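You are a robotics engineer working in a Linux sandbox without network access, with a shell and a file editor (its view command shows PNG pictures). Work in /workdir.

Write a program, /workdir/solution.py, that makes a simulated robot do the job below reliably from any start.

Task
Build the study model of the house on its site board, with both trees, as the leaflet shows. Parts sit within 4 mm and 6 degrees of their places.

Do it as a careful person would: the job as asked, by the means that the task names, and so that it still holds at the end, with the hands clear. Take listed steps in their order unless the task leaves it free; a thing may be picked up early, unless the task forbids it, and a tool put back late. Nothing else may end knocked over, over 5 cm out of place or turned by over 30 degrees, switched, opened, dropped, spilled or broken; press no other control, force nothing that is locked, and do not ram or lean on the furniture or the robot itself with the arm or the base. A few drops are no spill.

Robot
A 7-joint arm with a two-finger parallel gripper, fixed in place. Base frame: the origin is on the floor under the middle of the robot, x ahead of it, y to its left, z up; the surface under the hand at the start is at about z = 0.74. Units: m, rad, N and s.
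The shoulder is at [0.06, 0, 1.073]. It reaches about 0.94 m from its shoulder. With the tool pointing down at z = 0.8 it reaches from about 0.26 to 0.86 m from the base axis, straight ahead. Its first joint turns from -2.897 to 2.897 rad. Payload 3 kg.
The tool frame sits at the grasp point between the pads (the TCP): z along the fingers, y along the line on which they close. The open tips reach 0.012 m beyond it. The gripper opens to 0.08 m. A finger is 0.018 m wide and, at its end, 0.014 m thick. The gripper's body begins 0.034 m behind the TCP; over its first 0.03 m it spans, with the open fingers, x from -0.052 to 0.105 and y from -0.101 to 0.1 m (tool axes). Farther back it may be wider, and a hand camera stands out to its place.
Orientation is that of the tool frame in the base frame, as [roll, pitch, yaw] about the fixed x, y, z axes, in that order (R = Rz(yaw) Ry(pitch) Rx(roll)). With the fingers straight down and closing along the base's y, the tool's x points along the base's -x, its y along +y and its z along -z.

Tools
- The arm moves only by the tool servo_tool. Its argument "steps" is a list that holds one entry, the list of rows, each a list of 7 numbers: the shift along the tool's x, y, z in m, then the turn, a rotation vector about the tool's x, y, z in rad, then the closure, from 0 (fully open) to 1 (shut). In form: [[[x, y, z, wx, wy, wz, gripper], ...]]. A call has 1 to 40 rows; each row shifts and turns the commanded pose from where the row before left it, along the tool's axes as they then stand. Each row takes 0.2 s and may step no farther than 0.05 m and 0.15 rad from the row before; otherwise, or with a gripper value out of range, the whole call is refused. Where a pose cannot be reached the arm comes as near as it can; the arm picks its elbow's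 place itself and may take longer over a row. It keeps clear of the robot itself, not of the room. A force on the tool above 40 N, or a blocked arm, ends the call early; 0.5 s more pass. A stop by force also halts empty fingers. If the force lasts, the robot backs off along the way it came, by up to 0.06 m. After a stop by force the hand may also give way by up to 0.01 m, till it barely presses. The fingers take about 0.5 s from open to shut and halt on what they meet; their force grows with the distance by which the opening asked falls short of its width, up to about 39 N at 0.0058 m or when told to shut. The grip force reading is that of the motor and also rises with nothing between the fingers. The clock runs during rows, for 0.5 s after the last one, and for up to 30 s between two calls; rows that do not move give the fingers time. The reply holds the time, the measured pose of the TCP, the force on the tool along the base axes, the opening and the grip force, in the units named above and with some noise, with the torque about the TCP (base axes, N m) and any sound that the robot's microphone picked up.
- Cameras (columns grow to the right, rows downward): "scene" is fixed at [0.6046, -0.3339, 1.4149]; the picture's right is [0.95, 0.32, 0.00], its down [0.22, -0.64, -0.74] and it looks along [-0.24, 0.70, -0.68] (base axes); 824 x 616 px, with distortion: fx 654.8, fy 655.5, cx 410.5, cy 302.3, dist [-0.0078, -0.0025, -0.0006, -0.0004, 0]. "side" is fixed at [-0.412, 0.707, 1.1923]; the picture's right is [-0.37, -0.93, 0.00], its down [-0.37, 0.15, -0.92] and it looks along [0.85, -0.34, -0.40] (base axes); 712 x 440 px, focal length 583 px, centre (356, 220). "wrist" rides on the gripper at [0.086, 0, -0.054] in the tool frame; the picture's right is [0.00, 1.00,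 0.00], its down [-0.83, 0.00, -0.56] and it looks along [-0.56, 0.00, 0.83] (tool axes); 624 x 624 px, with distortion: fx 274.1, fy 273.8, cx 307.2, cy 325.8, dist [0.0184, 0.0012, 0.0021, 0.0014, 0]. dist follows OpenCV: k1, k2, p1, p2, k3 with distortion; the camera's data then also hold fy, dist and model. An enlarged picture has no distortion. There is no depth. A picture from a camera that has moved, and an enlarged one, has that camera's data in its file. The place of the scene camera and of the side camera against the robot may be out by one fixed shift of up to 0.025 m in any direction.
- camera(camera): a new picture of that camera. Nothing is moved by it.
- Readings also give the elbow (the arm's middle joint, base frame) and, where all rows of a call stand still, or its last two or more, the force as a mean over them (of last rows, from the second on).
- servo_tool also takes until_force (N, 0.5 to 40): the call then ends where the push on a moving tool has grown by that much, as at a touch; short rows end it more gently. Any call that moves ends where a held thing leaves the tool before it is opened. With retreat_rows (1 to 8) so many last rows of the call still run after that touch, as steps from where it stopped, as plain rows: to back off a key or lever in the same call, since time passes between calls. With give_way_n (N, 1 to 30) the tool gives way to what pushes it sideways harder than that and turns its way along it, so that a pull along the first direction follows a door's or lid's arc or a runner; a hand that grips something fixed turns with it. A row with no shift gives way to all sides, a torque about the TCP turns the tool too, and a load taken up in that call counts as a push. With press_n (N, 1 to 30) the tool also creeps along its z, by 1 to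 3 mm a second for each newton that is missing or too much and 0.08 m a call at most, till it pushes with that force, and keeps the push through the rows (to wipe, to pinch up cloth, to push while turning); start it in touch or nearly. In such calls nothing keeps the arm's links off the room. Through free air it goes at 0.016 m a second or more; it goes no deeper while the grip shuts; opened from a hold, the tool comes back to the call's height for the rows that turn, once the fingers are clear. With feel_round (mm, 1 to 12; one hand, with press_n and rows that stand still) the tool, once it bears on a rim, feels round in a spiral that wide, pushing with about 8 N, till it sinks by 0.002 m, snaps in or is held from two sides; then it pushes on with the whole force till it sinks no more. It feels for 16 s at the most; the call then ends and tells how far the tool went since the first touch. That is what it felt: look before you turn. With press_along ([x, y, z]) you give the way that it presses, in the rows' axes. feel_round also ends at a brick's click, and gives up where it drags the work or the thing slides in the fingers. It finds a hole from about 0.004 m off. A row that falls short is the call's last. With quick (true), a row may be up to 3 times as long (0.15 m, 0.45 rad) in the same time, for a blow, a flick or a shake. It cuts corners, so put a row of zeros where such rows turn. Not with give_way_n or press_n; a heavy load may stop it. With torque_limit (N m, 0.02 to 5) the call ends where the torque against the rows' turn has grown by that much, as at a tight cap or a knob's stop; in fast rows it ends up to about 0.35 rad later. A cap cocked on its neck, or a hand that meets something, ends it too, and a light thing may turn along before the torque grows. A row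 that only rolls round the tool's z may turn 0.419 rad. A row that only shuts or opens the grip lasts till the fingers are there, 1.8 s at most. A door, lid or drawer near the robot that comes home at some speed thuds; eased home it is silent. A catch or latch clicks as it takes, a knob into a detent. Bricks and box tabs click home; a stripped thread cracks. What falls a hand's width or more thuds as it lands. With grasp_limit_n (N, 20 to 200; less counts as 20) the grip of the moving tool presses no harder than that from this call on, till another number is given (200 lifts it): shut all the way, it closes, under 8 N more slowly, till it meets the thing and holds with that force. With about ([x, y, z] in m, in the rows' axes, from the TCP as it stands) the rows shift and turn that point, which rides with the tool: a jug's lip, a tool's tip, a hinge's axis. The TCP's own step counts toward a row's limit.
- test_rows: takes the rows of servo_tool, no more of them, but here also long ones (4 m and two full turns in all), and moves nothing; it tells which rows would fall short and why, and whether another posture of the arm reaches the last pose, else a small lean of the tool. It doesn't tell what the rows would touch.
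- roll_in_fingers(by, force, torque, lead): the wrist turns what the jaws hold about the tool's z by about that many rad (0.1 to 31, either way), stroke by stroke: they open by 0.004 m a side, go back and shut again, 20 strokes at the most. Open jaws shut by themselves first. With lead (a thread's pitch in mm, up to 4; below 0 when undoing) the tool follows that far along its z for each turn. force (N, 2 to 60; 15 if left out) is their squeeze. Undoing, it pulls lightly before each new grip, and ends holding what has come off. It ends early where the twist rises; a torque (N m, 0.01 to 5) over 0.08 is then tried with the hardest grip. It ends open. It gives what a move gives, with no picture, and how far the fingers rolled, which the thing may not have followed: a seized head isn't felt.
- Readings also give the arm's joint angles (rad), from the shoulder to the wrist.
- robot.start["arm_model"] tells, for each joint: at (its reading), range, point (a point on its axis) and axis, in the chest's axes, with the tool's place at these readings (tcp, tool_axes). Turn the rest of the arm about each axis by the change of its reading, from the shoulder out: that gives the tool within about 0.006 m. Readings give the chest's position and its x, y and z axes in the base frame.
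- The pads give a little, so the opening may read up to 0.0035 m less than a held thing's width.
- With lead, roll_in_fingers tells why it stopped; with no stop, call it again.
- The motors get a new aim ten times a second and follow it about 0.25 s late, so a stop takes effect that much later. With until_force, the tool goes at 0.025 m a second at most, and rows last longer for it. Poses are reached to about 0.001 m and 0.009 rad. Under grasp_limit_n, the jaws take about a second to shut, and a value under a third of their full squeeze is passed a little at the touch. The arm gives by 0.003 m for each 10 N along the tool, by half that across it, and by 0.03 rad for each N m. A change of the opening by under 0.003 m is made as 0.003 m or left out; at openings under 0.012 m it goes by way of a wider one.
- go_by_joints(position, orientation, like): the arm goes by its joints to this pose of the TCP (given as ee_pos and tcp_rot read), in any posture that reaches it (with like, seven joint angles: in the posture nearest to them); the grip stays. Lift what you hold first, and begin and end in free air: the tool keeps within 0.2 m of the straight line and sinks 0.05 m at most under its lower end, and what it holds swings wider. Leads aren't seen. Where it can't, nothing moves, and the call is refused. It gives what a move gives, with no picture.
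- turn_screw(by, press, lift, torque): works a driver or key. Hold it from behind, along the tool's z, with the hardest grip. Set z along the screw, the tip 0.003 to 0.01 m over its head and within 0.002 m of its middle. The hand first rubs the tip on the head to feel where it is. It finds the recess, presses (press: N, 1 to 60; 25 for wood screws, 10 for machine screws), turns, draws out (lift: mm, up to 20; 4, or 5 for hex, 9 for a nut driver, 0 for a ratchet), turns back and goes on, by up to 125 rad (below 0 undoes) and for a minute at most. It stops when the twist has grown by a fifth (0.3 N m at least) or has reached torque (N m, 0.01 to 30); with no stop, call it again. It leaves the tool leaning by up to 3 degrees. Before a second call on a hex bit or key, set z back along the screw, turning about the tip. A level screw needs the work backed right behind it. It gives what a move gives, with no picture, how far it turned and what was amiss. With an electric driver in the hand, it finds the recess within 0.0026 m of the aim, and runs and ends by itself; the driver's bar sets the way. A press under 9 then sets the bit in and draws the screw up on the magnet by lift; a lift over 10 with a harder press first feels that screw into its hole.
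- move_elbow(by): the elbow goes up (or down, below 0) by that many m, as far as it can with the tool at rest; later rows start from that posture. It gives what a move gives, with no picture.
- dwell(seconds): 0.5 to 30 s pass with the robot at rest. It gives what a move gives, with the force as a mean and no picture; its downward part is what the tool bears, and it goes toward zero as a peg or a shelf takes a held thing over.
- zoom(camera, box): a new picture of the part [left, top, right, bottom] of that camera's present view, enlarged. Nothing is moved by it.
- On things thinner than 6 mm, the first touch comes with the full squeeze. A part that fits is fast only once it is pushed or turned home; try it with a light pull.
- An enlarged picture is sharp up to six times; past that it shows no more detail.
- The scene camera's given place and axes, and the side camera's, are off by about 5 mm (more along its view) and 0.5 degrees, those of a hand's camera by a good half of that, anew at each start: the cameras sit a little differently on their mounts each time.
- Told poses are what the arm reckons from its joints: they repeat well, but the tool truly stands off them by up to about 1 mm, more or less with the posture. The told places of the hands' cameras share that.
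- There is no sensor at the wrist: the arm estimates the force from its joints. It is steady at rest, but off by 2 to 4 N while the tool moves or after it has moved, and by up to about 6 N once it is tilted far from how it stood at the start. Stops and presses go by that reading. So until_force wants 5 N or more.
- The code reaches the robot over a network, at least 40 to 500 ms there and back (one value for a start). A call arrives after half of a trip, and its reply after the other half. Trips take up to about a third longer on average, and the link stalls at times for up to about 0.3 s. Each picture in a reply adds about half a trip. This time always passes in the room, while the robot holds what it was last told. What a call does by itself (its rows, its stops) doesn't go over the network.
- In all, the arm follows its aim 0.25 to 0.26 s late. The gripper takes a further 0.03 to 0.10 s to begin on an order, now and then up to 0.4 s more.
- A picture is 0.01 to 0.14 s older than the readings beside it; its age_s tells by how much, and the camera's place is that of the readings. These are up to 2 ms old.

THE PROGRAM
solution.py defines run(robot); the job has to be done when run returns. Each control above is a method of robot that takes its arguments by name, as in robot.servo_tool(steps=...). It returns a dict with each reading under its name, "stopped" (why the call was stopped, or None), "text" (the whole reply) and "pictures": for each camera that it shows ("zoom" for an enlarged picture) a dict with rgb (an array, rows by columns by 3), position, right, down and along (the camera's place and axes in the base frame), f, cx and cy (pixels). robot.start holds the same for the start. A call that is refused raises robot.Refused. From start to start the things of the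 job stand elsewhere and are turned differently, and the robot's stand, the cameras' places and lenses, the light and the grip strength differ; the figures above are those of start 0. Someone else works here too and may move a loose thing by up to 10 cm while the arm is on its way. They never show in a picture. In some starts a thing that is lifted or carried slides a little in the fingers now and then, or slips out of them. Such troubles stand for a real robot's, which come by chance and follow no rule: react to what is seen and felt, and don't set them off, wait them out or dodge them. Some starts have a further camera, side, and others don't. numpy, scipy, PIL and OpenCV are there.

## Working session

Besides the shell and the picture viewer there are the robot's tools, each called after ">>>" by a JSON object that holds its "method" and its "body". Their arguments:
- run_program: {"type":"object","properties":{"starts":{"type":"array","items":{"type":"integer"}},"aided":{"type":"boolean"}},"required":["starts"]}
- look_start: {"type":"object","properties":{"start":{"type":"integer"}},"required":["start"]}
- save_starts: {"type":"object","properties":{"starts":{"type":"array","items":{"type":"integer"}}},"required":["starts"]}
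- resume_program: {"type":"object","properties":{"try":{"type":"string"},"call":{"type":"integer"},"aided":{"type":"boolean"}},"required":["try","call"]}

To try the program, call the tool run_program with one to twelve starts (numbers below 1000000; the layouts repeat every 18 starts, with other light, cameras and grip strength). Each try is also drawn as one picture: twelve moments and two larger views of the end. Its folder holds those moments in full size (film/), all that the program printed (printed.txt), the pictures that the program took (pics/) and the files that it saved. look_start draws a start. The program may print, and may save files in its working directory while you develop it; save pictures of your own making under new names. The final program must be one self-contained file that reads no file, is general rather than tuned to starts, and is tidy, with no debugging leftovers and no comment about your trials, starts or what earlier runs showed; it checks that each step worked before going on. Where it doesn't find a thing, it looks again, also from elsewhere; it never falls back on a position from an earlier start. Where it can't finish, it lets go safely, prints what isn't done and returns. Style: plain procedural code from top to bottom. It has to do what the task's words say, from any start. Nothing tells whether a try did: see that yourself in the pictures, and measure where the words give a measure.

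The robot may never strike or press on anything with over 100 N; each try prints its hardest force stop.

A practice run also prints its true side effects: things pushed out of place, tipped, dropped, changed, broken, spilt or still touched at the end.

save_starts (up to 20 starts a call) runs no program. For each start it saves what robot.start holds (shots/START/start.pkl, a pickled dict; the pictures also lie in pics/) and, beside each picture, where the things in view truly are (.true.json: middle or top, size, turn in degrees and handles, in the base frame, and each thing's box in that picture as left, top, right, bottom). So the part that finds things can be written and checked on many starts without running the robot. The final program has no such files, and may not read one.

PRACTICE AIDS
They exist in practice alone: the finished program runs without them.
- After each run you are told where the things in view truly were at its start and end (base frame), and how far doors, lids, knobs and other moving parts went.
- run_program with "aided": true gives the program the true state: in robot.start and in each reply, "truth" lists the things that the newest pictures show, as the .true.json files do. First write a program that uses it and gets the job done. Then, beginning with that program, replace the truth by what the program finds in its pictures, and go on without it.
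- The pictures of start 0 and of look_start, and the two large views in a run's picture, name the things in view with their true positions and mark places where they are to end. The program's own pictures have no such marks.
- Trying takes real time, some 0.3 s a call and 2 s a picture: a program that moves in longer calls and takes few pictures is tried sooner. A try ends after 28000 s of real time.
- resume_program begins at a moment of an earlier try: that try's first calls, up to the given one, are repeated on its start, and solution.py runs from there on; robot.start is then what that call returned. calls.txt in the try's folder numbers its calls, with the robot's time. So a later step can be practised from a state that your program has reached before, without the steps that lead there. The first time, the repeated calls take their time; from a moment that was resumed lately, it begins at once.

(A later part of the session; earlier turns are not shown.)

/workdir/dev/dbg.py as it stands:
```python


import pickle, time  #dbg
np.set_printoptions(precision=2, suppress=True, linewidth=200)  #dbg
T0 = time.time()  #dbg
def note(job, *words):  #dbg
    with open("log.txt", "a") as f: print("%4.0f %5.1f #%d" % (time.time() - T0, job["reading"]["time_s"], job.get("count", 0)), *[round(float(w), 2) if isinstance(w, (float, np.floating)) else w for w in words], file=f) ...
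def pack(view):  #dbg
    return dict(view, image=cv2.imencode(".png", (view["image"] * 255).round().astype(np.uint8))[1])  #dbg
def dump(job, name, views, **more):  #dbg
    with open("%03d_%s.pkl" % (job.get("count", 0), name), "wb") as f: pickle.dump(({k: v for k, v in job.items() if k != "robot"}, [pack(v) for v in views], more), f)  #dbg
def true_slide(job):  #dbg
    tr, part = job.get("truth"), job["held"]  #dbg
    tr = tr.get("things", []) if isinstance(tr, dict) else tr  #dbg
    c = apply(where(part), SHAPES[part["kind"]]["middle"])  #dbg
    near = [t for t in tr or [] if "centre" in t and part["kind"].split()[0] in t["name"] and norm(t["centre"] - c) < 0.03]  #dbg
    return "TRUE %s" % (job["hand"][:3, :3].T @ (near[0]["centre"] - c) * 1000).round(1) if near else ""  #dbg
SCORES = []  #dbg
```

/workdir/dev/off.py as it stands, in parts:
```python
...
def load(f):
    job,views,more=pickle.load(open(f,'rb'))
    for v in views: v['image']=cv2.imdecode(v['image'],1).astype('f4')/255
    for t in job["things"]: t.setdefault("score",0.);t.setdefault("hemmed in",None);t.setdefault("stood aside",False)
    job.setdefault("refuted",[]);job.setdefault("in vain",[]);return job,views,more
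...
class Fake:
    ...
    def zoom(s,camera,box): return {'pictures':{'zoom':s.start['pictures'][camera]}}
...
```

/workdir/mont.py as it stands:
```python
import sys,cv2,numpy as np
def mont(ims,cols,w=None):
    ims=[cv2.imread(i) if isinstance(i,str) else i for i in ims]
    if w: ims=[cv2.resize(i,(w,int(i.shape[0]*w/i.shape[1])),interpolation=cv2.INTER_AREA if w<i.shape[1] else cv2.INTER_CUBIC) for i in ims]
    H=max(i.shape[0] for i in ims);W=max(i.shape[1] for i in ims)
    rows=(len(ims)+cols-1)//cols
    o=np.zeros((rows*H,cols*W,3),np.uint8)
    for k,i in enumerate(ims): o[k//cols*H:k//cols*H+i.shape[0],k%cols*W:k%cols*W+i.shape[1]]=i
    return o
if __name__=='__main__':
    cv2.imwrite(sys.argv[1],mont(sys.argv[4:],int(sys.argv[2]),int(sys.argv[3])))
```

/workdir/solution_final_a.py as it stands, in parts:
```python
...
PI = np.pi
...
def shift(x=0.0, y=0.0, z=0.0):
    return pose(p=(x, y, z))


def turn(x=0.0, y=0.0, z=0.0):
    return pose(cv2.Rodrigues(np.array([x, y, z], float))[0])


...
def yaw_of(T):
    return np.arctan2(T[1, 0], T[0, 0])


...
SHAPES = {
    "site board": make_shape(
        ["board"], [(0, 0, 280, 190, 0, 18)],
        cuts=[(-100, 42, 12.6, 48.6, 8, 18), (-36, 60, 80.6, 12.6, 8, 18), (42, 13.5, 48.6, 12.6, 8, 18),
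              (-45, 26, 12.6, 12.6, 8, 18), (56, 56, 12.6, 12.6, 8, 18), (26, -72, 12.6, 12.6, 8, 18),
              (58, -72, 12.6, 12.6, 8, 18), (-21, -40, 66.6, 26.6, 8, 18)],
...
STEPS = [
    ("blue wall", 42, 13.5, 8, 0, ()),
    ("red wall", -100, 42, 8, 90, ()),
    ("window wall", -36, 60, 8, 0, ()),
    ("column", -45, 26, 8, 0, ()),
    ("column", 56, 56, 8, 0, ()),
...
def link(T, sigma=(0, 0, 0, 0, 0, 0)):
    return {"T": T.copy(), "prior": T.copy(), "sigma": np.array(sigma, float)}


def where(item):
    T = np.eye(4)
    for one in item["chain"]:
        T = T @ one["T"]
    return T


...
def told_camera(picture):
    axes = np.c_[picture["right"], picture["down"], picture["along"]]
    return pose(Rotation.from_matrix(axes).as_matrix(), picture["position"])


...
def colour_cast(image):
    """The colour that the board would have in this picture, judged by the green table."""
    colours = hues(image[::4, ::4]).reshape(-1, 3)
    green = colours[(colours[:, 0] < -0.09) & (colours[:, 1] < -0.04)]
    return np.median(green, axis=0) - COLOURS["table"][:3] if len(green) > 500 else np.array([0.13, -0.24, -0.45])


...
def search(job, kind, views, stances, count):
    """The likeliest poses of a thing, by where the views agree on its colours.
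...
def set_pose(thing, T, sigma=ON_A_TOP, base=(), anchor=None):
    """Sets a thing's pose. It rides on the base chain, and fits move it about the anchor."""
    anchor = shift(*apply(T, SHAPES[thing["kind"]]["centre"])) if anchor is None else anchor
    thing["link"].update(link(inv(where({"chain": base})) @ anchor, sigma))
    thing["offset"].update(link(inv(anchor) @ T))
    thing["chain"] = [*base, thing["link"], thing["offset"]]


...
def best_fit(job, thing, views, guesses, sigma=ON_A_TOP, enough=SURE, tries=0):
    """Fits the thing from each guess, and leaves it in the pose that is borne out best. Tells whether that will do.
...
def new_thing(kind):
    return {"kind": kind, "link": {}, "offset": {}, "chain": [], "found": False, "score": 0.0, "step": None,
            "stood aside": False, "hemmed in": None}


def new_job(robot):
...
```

View /tmp/o.png

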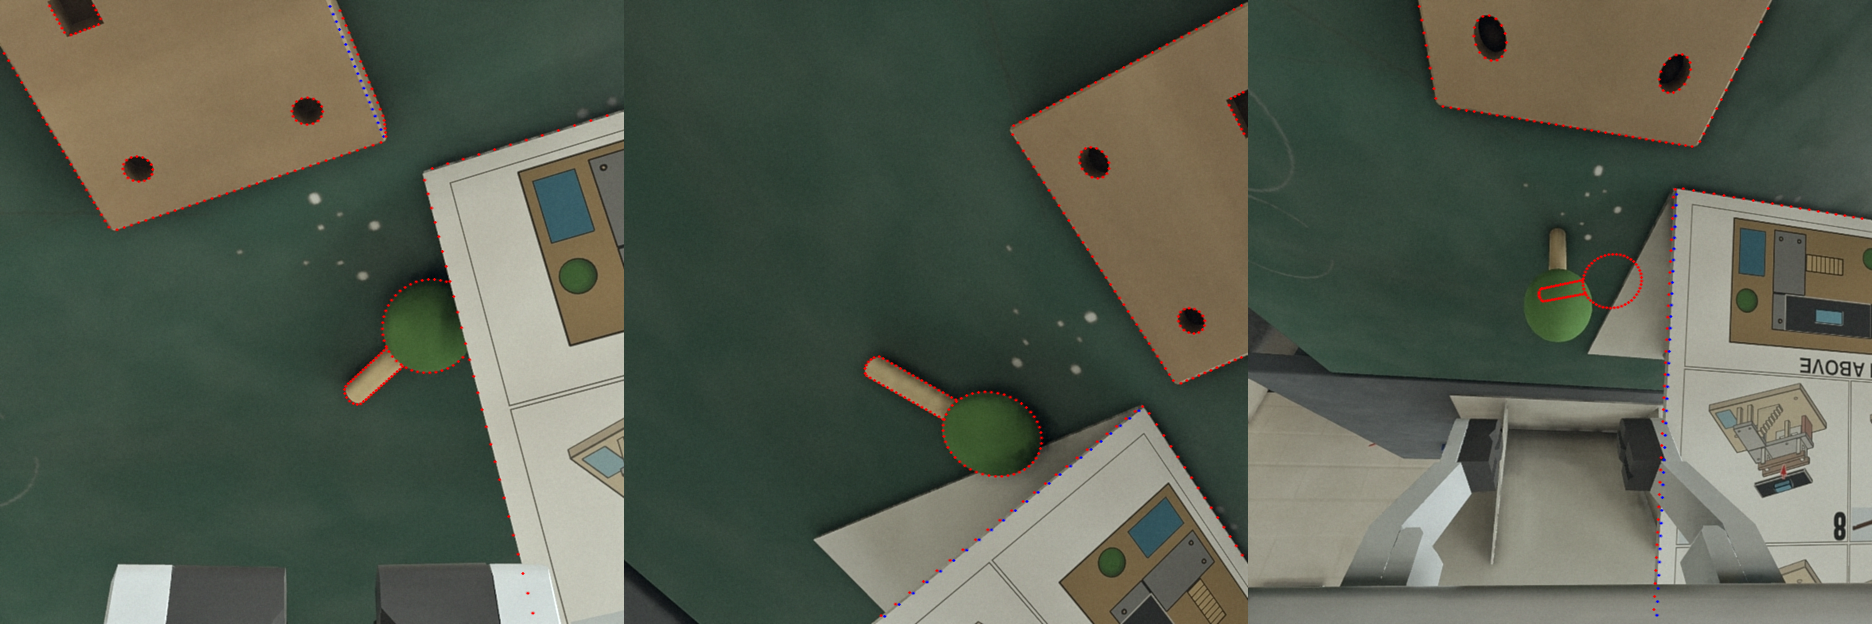

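```bash
cd /workdir && md5sum solution.py solution_final_a.py runs/053_start330/solution.py; ls runs/053_start330/pics | wc -l; grep -v -E "^[0-9]+ [0-9.]+ s (zoom|servo_tool|test_rows)$" runs/053_start330/calls.txt | cut -c1-200 | head
cat > t102.py <<'E'
import numpy as np
ns={};exec(open('/workdir/solution.py').read(),ns);STEPS,SHAPES=ns['STEPS'],ns['SHAPES']
K=['window wall','red wall','blue wall']+['column']*4+['staircase','long slab','terrace slab']+['notched wall']*2+['beam']*2+['roof']
Z=[780]*3+[784]*4+[786,818,818,843,843,868,868,882]
D={330:"457 287 -52 482 353 -52 428 391 -142 493 263 -52 449 339 -52 416 222 38 535 278 38 436 197 128 412 279 -52 478 329 -52 455 232 -52 437 381 38 506 294 -142 460 328 -52 484 347 -52 471 338 -52",
331:"489 300 30 428 334 30 381 287 -60 519 333 31 437 300 30 548 250 -150 509 377 -60 575 267 -150 490 255 30 451 327 30 543 290 31 395 295 -60 490 350 -60 435 336 30 450 309 30 443 323 -150",
332:"385 493 -136 453 475 -136 486 533 -46 365 454 -136 436 506 134 316 526 134 385 414 134 294 504 45 372 536 -136 430 477 -136 330 489 -135 397 447 -46 477 523 -46 448 474 44 427 496 -136 438 484 43",
333:"374 443 136 359 375 -43 417 343 46 334 462 -43 388 393 136 405 513 46 382 535 -43 294 441 47 416 458 137 359 399 136 368 498 136 406 355 -134 326 430 -134 356 382 -44 377 403 -44 366 392 -44",
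334:"452 407 55 382 412 55 361 349 -35 465 450 -125 405 386 -125 526 388 54 438 486 -125 545 414 55 473 367 55 406 416 55 506 422 54 369 363 145 432 453 -35 389 417 -125 413 400 -125 401 409 -125",
335:"477 460 140 466 391 140 527 363 -130 436 477 140 495 411 50 504 532 -40 398 453 50 479 552 -40 518 477 140 465 415 140 468 515 140 515 373 -130 431 444 50 483 420 -40 463 397 -41 473 409 -41",
336:"527 357 -45 544 426 -45 486 458 -135 566 337 -45 514 407 -45 606 358 45 517 266 45 495 288 46 484 344 -45 543 401 -45 531 303 -45 497 447 46 575 370 -135 547 419 -45 526 397 -45 536 408 -44",
337:"383 429 135 366 361 -45 424 328 -135 345 449 -45 397 378 135 417 498 -46 304 429 -45 394 521 135 427 442 135 368 385 135 380 485 135 414 339 -135 337 417 -135 365 367 -45 386 389 -46 376 378 -46",
338:"456 357 -45 473 425 -45 416 458 -135 496 337 -45 443 408 -45 424 288 45 536 357 45 446 266 135 413 344 -45 473 402 -45 460 302 -45 427 448 -135 504 369 -135 455 398 -46 477 420 134 466 409 134",
339:"254 545 -38 264 615 -38 202 640 51 296 530 -38 235 594 142 230 473 -129 333 554 -128 255 453 -38 213 527 -38 265 590 -38 266 491 -39 214 631 -129 300 562 -129 247 585 -39 266 608 141 257 596 142",
340:"423 386 -44 440 455 -44 382 486 46 463 367 -44 409 436 -44 391 316 46 502 387 46 414 294 136 381 372 -44 438 430 -44 428 332 -44 392 476 46 471 399 -134 442 448 -44 421 427 136 432 437 136",
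341:"533 -97 -88 592 -59 -88 571 4 -178 548 -139 -88 557 -52 -88 463 -158 -178 591 -152 2 462 -126 2 492 -78 -88 575 -76 -88 499 -141 -88 573 -11 -178 576 -121 -178 560 -67 -88 590 -66 -88 575 -66 -88"}
for s,t in D.items():
    A=np.array(t.split(),float).reshape(-1,3);b=A[0];E=[];used=set()
    for k,z,(x,y,a) in zip(K,Z,A[1:]):
        p=(x-b[0]+1j*(y-b[1]))*np.exp(-1j*np.radians(b[2]));per=360/SHAPES[k]['symmetry']
        e,n=min((np.hypot(abs(p-st[1]-1j*st[2]),z-740-st[3]-SHAPES[k]['middle'][2]*1000),n) for n,st in enumerate(STEPS) if st[0]==k)
        used.add(n);E.append((e,abs((a-b[2]-STEPS[n][4]+per/2)%per-per/2)))
    c=''.join({'zoom':'z','servo_tool':'s','test_rows':'t'}.get(l.split()[3].rstrip(':,'),'o') for l in open(f'runs/053_start{s}/calls.txt'))
    print(s,len(used),'parts; worst %.1f mm %.0f deg'%tuple(np.max(E,0)),'; look-rounds',c.count('tsztsztsztsz'))
E
python3 t102.py
```

```text
3d8f1e15fe49a70431cf05fff1cc2f03  solution.py
3d8f1e15fe49a70431cf05fff1cc2f03  solution_final_a.py
3d8f1e15fe49a70431cf05fff1cc2f03  runs/053_start330/solution.py
484
439 573.9 s go_by_joints
586 781.2 s go_by_joints
873 1183.8 s go_by_joints
330 15 parts; worst 1.6 mm 0 deg ; look-rounds 2
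331 15 parts; worst 1.9 mm 1 deg ; look-rounds 2
332 15 parts; worst 2.3 mm 1 deg ; look-rounds 2
333 15 parts; worst 1.3 mm 1 deg ; look-rounds 1
334 15 parts; worst 2.6 mm 1 deg ; look-rounds 1
335 15 parts; worst 0.8 mm 1 deg ; look-rounds 0
336 15 parts; worst 1.2 mm 1 deg ; look-rounds 21
337 15 parts; worst 1.5 mm 1 deg ; look-rounds 1
338 15 parts; worst 2.4 mm 1 deg ; look-rounds 1
339 15 parts; worst 1.5 mm 1 deg ; look-rounds 1
340 15 parts; worst 1.8 mm 0 deg ; look-rounds 2
341 15 parts; worst 1.5 mm 0 deg ; look-rounds 2
```

View /workdir/runs/053_start330/film.png

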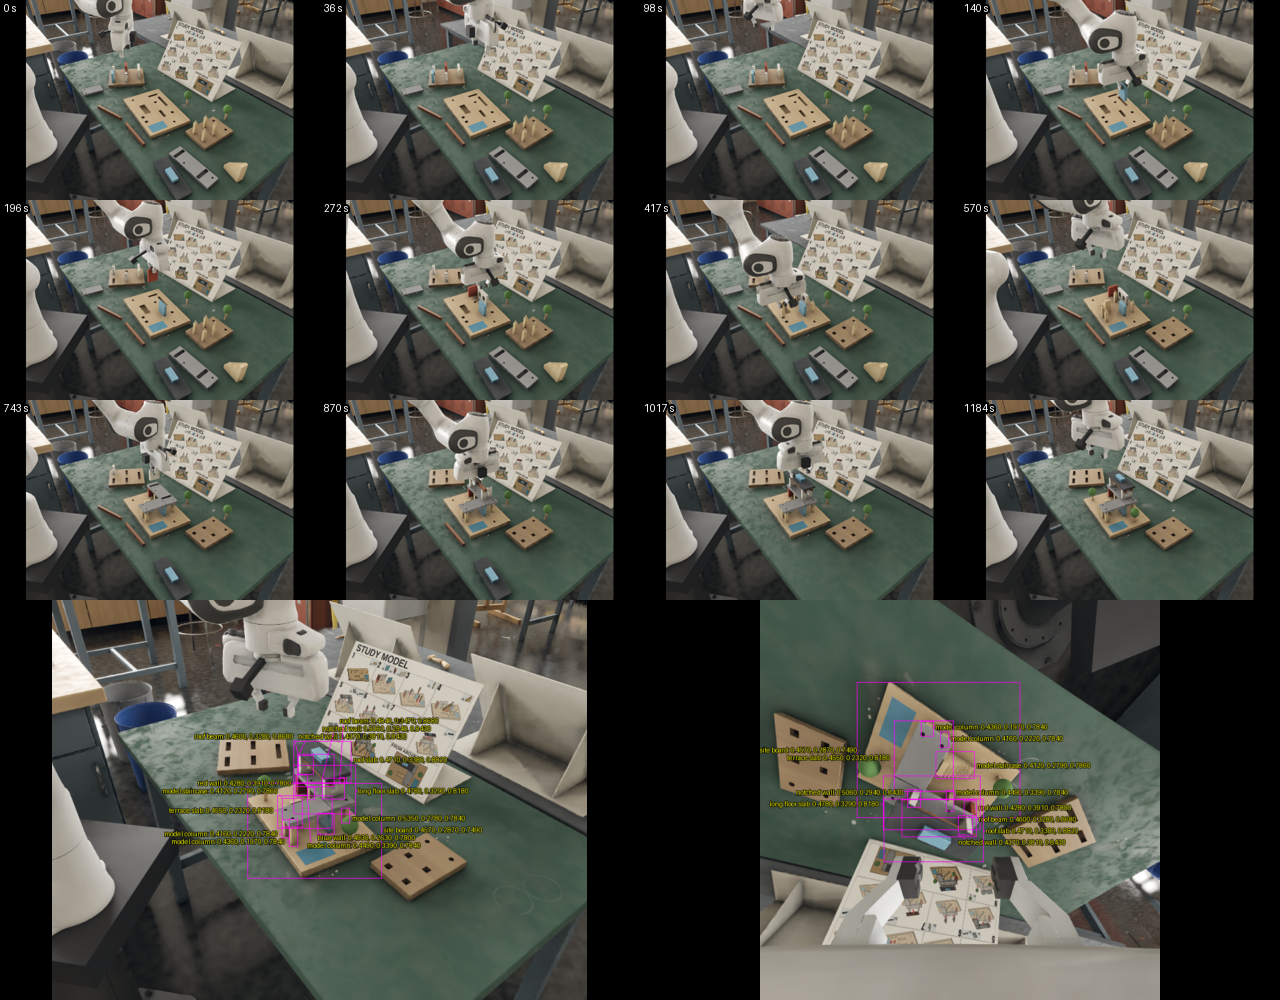

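```bash
cd /workdir && cat > t103.py <<'E'
import re,glob,os,json,cv2,numpy as np
rows=[]
for s in range(330,342):
    d=f'runs/053_start{s}'
    L=[l.split() for l in open(d+'/calls.txt')]
    c=''.join({'zoom':'z','servo_tool':'s','test_rows':'t'}.get(l[3],'o') for l in L)
    P=sorted(glob.glob(d+'/pics/*zoom.png'),key=lambda p:int(os.path.basename(p).split('_')[0]))
    hits=[m.start() for m in re.finditer(r'(t+s{1,2}z){3,4}',c) if 40<m.start()<len(c)-25]
    print(s,len(P),c.count('z'),[(h+1,L[h][1]) for h in hits][:5])
    for h in hits[:2]:
        print('    ',c[max(0,h-60):h],'|',[round(float(L[k][1])-float(L[k-1][1]),1) for k in range(h-10,h)])
        k=c[:h].count('z')
        if len(P)==c.count('z'):
            ims=[]
            for p in P[k-3:k]+[P[k+1],P[k+3],P[k+4]]:
                im=cv2.resize(cv2.imread(p),(280,240),interpolation=cv2.INTER_AREA)
                cv2.putText(im,f"{s}:{os.path.basename(p).split('_')[0]}",(4,16),0,.55,(0,255,255),2);ims.append(im)
            rows.append(np.hstack(ims))
cv2.imwrite('/tmp/o.png',np.vstack(rows))
E
python3 t103.py
```

```text
330 239 239 [(492, '645.6')]
     sszzstsottstszzszssssttszszzzssssssssssssszzssszzttstszzszss | [0.4, 1.1, 0.5, 4.1, 0.4, 0.7, 2.1, 0.4, 2.4, 2.0]
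331 263 263 [(670, '829.7')]
     ssssszzssszzttstszzszssssttszszzzsssssssssszzssszzttstszzszs | [0.8, 0.3, 1.0, 0.3, 3.5, 0.4, 0.5, 2.0, 0.3, 1.9]
332 282 282 [(795, '1079.9')]
     sssssssssssssssstszzzttszszzzsssssssssssssszzssszzttstszzszs | [1.3, 0.4, 1.1, 0.5, 4.3, 0.4, 0.6, 2.0, 0.4, 2.1]
333 230 230 []
334 249 249 []
335 267 267 []
336 484 484 [(445, '585.0'), (482, '651.9'), (1205, '1712.2'), (1486, '2132.7'), (1542, '2248.2')]
     zszzzssssssssssszzssszzsttstszzszsssstszzzttszszzzssssssssss | [2.4, 1.8, 1.6, 1.7, 1.7, 1.7, 1.6, 2.3, 1.3, 1.5]
     tszzzttszszzzsssssssssstsztsztsztszzzttstszzszsssstszzzttsss | [0.7, 2.7, 0.5, 0.7, 0.6, 1.4, 0.4, 5.0, 1.2, 1.5]
337 242 242 []
338 326 326 []
339 296 296 []
340 277 277 [(126, '116.3')]
     ttttttttttttttttttttttttttttttttttttttstszzszssssttszsssttss | [0.2, 6.4, 0.1, 2.0, 1.4, 0.9, 3.1, 0.2, 5.3, 1.1]
341 327 327 [(384, '359.7')]
     tszzzttszszzzsssssssssssssssszzssszzsttstszzszsssstszzzttsss | [0.7, 2.6, 0.1, 0.2, 0.2, 1.1, 0.2, 4.4, 1.0, 1.2]
```

View /tmp/o.png

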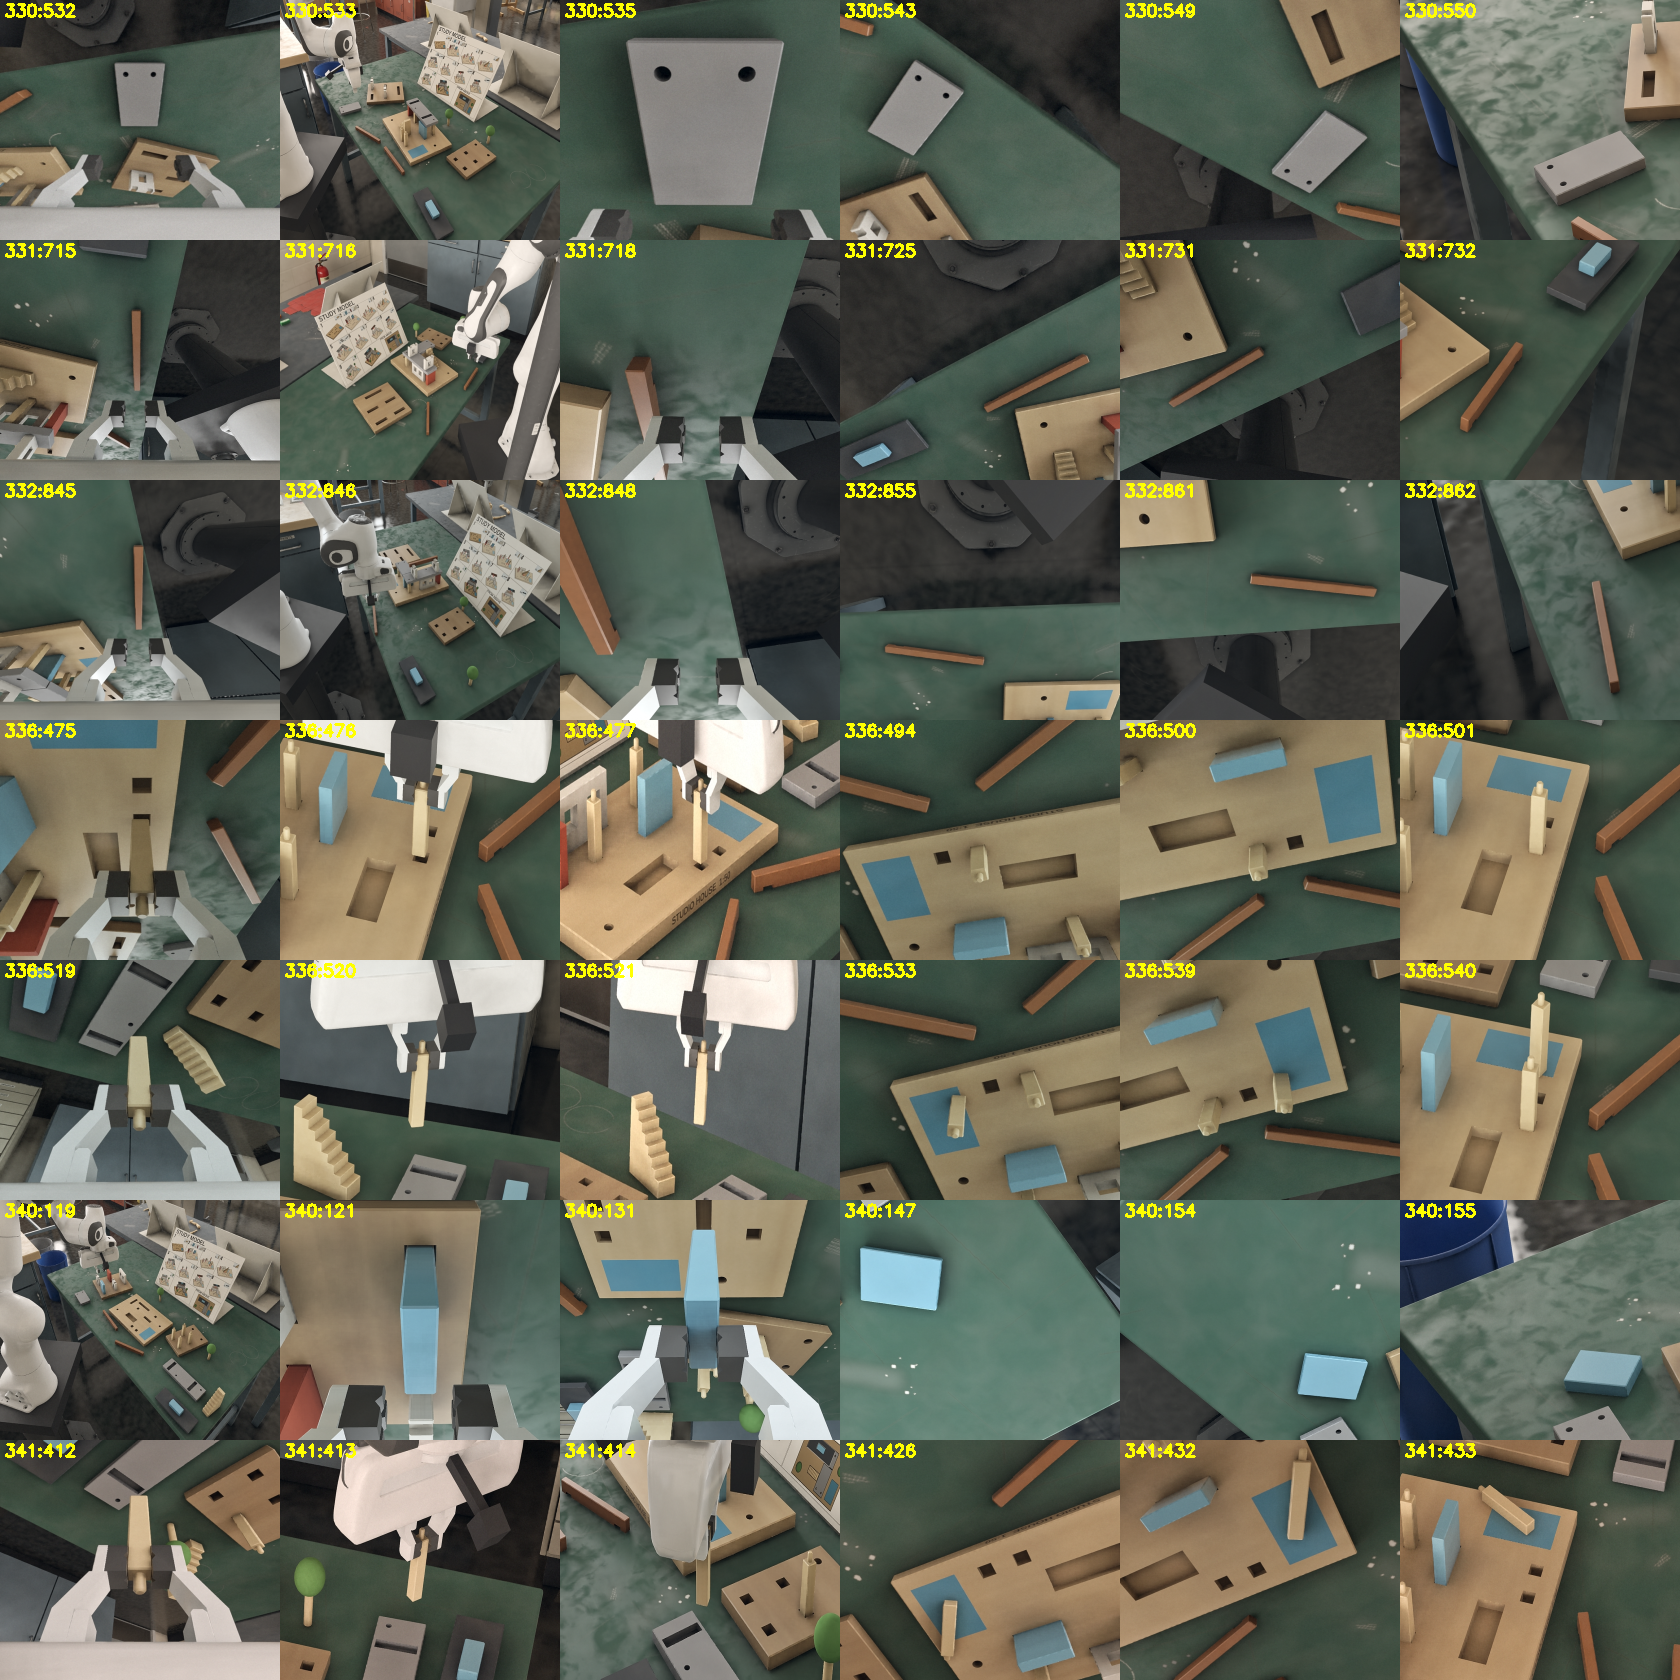

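```bash
cd /workdir && sed -n 487,492p runs/053_start330/calls.txt | tr '\n' ';'; echo; sed -n 115,126p runs/053_start340/calls.txt | tr '\n' ';'; echo
cat > t104.py <<'E'
exec(open('/workdir/dev/off.py').read())
d='runs/053_start330'
job=new_job(Fake(6));set_pose(job['board'],shift(.456,.287,.74)@turn(z=np.radians(-52)))
def pv(n):
    j=json.load(open(f'{d}/pics/{n:03d}_zoom.json'));im=cv2.imread(f'{d}/pics/{n:03d}_zoom.png')[...,::-1].astype('f4')/255
    return {"name":"wrist","chain":[link(told_camera(j))],"f":j['f'],"centre":np.array([j['cx'],j['cy']])-.5,"size":im.shape[:2],"robot":[],"image":im,"cast":colour_cast(im)}
for ns in ((532,535),(540,543,546,549)):
    t=new_thing('terrace slab');V=[pv(n) for n in ns]
    best_fit(job,t,V,search(job,'terrace slab',V,[(np.eye(4),2*PI)],4),enough=.2)
    print(ns,(where(t)[:2,3]*1000).round(),np.degrees(yaw_of(where(t))).round()) if t['chain'] else print(ns,'no fit')
E
python3 t104.py
cat > solution.py <<'E'
def run(robot):
    print(robot.start["stopped"], robot.start["text"][:700])
    print(robot.dwell(seconds=2)["text"][:120])
E
```

```text
487 638.3 s zoom;488 640.4 s servo_tool;489 640.8 s zoom;490 643.2 s servo_tool;491 645.2 s servo_tool;492 645.6 s test_rows;
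115 95.5 s test_rows;116 95.7 s test_rows;117 102.1 s servo_tool;118 102.2 s zoom;119 104.2 s servo_tool;120 105.6 s servo_tool;121 106.5 s servo_tool;122 109.6 s test_rows;123 109.8 s test_rows;124 115.1 s servo_tool;125 116.2 s servo_tool;126 116.3 s test_rows;
    fit terrace slab [0.7, 0.67, 0.53] [0.58 0.58 0.58] [114.44 402.48 740.  ] up [-0. -0.  1.]
(532, 535) [114. 402.] -54.0
    fit terrace slab [0.73, 0.71, 0.58] [0.65 0.6  0.58] [172.16 361.93 740.  ] up [0. 0. 1.]
(540, 543, 546, 549) [172. 362.] -44.0
```

>>> {"method": "resume_program", "body": {"try": "053_start330", "call": 490}}

```text
start 330: the program ran to its end; ended at 646 s after 1 calls; force stops 1, the hardest at 40 N; side effects: am terrace is still touched; picture: runs/054_start330/film.png
truly, at the start (base frame, m): site board middle [0.456, 0.287, 0.749], turned -52.0 degrees; window wall middle [0.316, 0.574, 0.778], turned -74.0 degrees; red wall middle [0.237, 0.595, 0.778], turned -74.0 degrees; blue wall middle [0.194, 0.494, 0.778], turned -74.0 degrees; model column middle [0.635, 0.163, 0.782], turned -46.0 degrees; model column middle [0.669, 0.128, 0.782], turned -46.0 degrees; model column middle [0.674, 0.202, 0.782], turned -46.0 degrees; model column middle [0.709, 0.166, 0.782], turned -46.0 degrees; model staircase middle [0.77, 0.007, 0.778], turned -53.0 degrees; long floor slab middle [0.634, 0.011, 0.746], turned -41.0 degrees; terrace slab middle [0.112, 0.399, 0.746], turned -54.0 degrees; notched wall middle [0.261, 0.514, 0.772], turned -74.0 degrees; notched wall middle [0.17, 0.575, 0.772], turned -74.0 degrees; roof beam middle [0.258, 0.242, 0.748], turned -26.0 degrees; roof beam middle [0.401, 0.129, 0.748], turned -46.0 degrees; roof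 slab middle [0.569, -0.05, 0.757], turned -53.0 degrees
truly, at the end (base frame, m): site board middle [0.457, 0.287, 0.749], turned -52.0 degrees; window wall middle [0.482, 0.352, 0.78], turned -52.0 degrees; red wall middle [0.428, 0.391, 0.78], turned -142.0 degrees; blue wall middle [0.493, 0.263, 0.78], turned -52.0 degrees; model column middle [0.449, 0.339, 0.784], turned -52.0 degrees; model column middle [0.416, 0.222, 0.784], turned 38.0 degrees; model column middle [0.535, 0.278, 0.784], turned 38.0 degrees; model column middle [0.436, 0.197, 0.784], turned 128.0 degrees; model staircase middle [0.412, 0.279, 0.786], turned -52.0 degrees; long floor slab middle [0.478, 0.329, 0.818], turned -52.0 degrees; terrace slab middle [0.174, 0.361, 0.746], turned -44.0 degrees; notched wall middle [0.261, 0.514, 0.772], turned -74.0 degrees; notched wall middle [0.17, 0.575, 0.772], turned -74.0 degrees; roof beam middle [0.258, 0.242, 0.748], turned -26.0 degrees; roof beam middle [0.401, 0.129, 0.748], turned -46.0 degrees; roof slab middle [0.569, -0.05, 0.757], turned -53.0 degrees
stopped in row 2: the force on the tool passed its limit at 40 N (the readings are from after the stop); the commanded pose is now the measured one time_s: 643.2
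ee_pos: [0.1359, 0.4161, 0.7645]
tcp_rot: [-3.142, -0.001, -2.512]
contact_force: [-0.7, 0.8, 1.5]
wrist_torque: [-0.17, -0.02, 0.23]
opening: 0.0634
gripper_force: 0.0
joint angles: [0.892, 0.419, 0.363, 2.566, -0.67, 0.234, 1.255]
elbow: [0.1621, 0.1731, 1.3301]
joints allow a turn about the tool's z of: [1.92, -5.236]
chest position: [-0.0001, -0.0, 1.073]
chest axes: [[1.0, 0.0, 0.0001], [0.0, 1.0, 0.0001], [-0.0001, -0.0001, 1.0]]
stops so far: 1, the hardest at 40 N
stopped in row 2: the force on the tool passed its limit at 40 N (the readings are from after the stop); the commanded pose is now the measured one
time_s: 646.2
ee_pos: [0.1359, 0.4162, 0.7643]
tcp_rot: [-3.142, -0.001, -2.512]
contact_force: [-1.2, -0.3, 2.3]
mean f
```

>>> {"method": "resume_program", "body": {"try": "053_start340", "call": 119}}

```text
start 340: the program ran to its end; ended at 107 s after 1 calls; force stops 0; side effects: am wall blue is still touched; picture: runs/055_start340/film.png
truly, at the start (base frame, m): site board middle [0.423, 0.386, 0.749], turned -44.0 degrees; window wall middle [0.296, 0.661, 0.778], turned -58.0 degrees; red wall middle [0.214, 0.66, 0.778], turned -58.0 degrees; blue wall middle [0.199, 0.552, 0.778], turned -58.0 degrees; model column middle [0.587, 0.261, 0.782], turned -59.0 degrees; model column middle [0.612, 0.218, 0.782], turned -59.0 degrees; model column middle [0.634, 0.289, 0.782], turned -59.0 degrees; model column middle [0.659, 0.246, 0.782], turned -59.0 degrees; model staircase middle [0.721, -0.018, 0.778], turned 39.0 degrees; long floor slab middle [0.625, 0.083, 0.746], turned -45.0 degrees; terrace slab middle [0.088, 0.505, 0.746], turned -142.0 degrees; notched wall middle [0.259, 0.589, 0.772], turned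 -58.0 degrees; notched wall middle [0.155, 0.623, 0.772], turned -58.0 degrees; roof beam middle [0.275, 0.356, 0.748], turned -51.0 degrees; roof beam middle [0.391, 0.203, 0.748], turned -21.0 degrees; roof slab middle [0.59, -0.04, 0.757], turned -43.0 degrees
truly, at the end (base frame, m): site board middle [0.423, 0.386, 0.749], turned -44.0 degrees; window wall middle [0.296, 0.661, 0.778], turned -58.0 degrees; red wall middle [0.214, 0.66, 0.778], turned -58.0 degrees; blue wall middle [0.464, 0.368, 0.79], turned 135.0 degrees; model column middle [0.587, 0.261, 0.782], turned -59.0 degrees; model column middle [0.612, 0.218, 0.782], turned -59.0 degrees; model column middle [0.634, 0.289, 0.782], turned -59.0 degrees; model column middle [0.659, 0.246, 0.782], turned -59.0 degrees; model staircase middle [0.721, -0.018, 0.778], turned 39.0 degrees; long floor slab middle [0.625, 0.083, 0.746], turned -45.0 degrees; terrace slab middle [0.088, 0.505, 0.746], turned -142.0 degrees; notched wall middle [0.259, 0.589, 0.772], turned -58.0 degrees; notched wall middle [0.155, 0.623, 0.772], turned -58.0 degrees; roof beam middle [0.275, 0.356, 0.748], turned -51.0 degrees; roof beam middle [0.391, 0.203, 0.748], turned -21.0 degrees; roof slab middle [0.59, -0.04, 0.757], turned -43.0 degrees
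None time_s: 104.2
ee_pos: [0.4643, 0.3686, 0.83]
tcp_rot: [3.14, 0.002, 2.363]
contact_force: [-1.5, -1.0, 11.7]
wrist_torque: [-0.05, 0.1, 0.14]
opening: 0.011
gripper_force: 23.3
joint angles: [1.175, 0.442, -0.412, 2.22, 0.339, 0.538, 1.283]
elbow: [0.1691, 0.1749, 1.3262]
joints allow a turn about the tool's z of: [1.222, -5.76]
chest position: [-0.0001, -0.0001, 1.0731]
chest axes: [[1.0, -0.0001, 0.0002], [0.0001, 1.0, 0.0001], [-0.0002, -0.0001, 1.0]]
time_s: 106.8
ee_pos: [0.4642, 0.3685, 0.83]
tcp_rot: [3.135, 0.002, 2.363]
contact_force: [-0.5, -1.4, 12.2]
mean force
```

```bash
cd /workdir && cp solution_final_a.py solution.py && md5sum solution.py runs/053_start330/solution.py; cat runs/053_start340/pics/131_zoom.json | tr -d ' \n' | cut -c1-400
```

```text
3d8f1e15fe49a70431cf05fff1cc2f03  solution.py
3d8f1e15fe49a70431cf05fff1cc2f03  runs/053_start330/solution.py
{"position":[0.4015,0.4258,0.9577],"right":[0.6989,0.7151,0.0045],"down":[0.5906,-0.5807,0.5603],"along":[0.4033,-0.3889,-0.8283],"f":573.5,"cx":331.6,"cy":174.8,"age_s":0.031}
```

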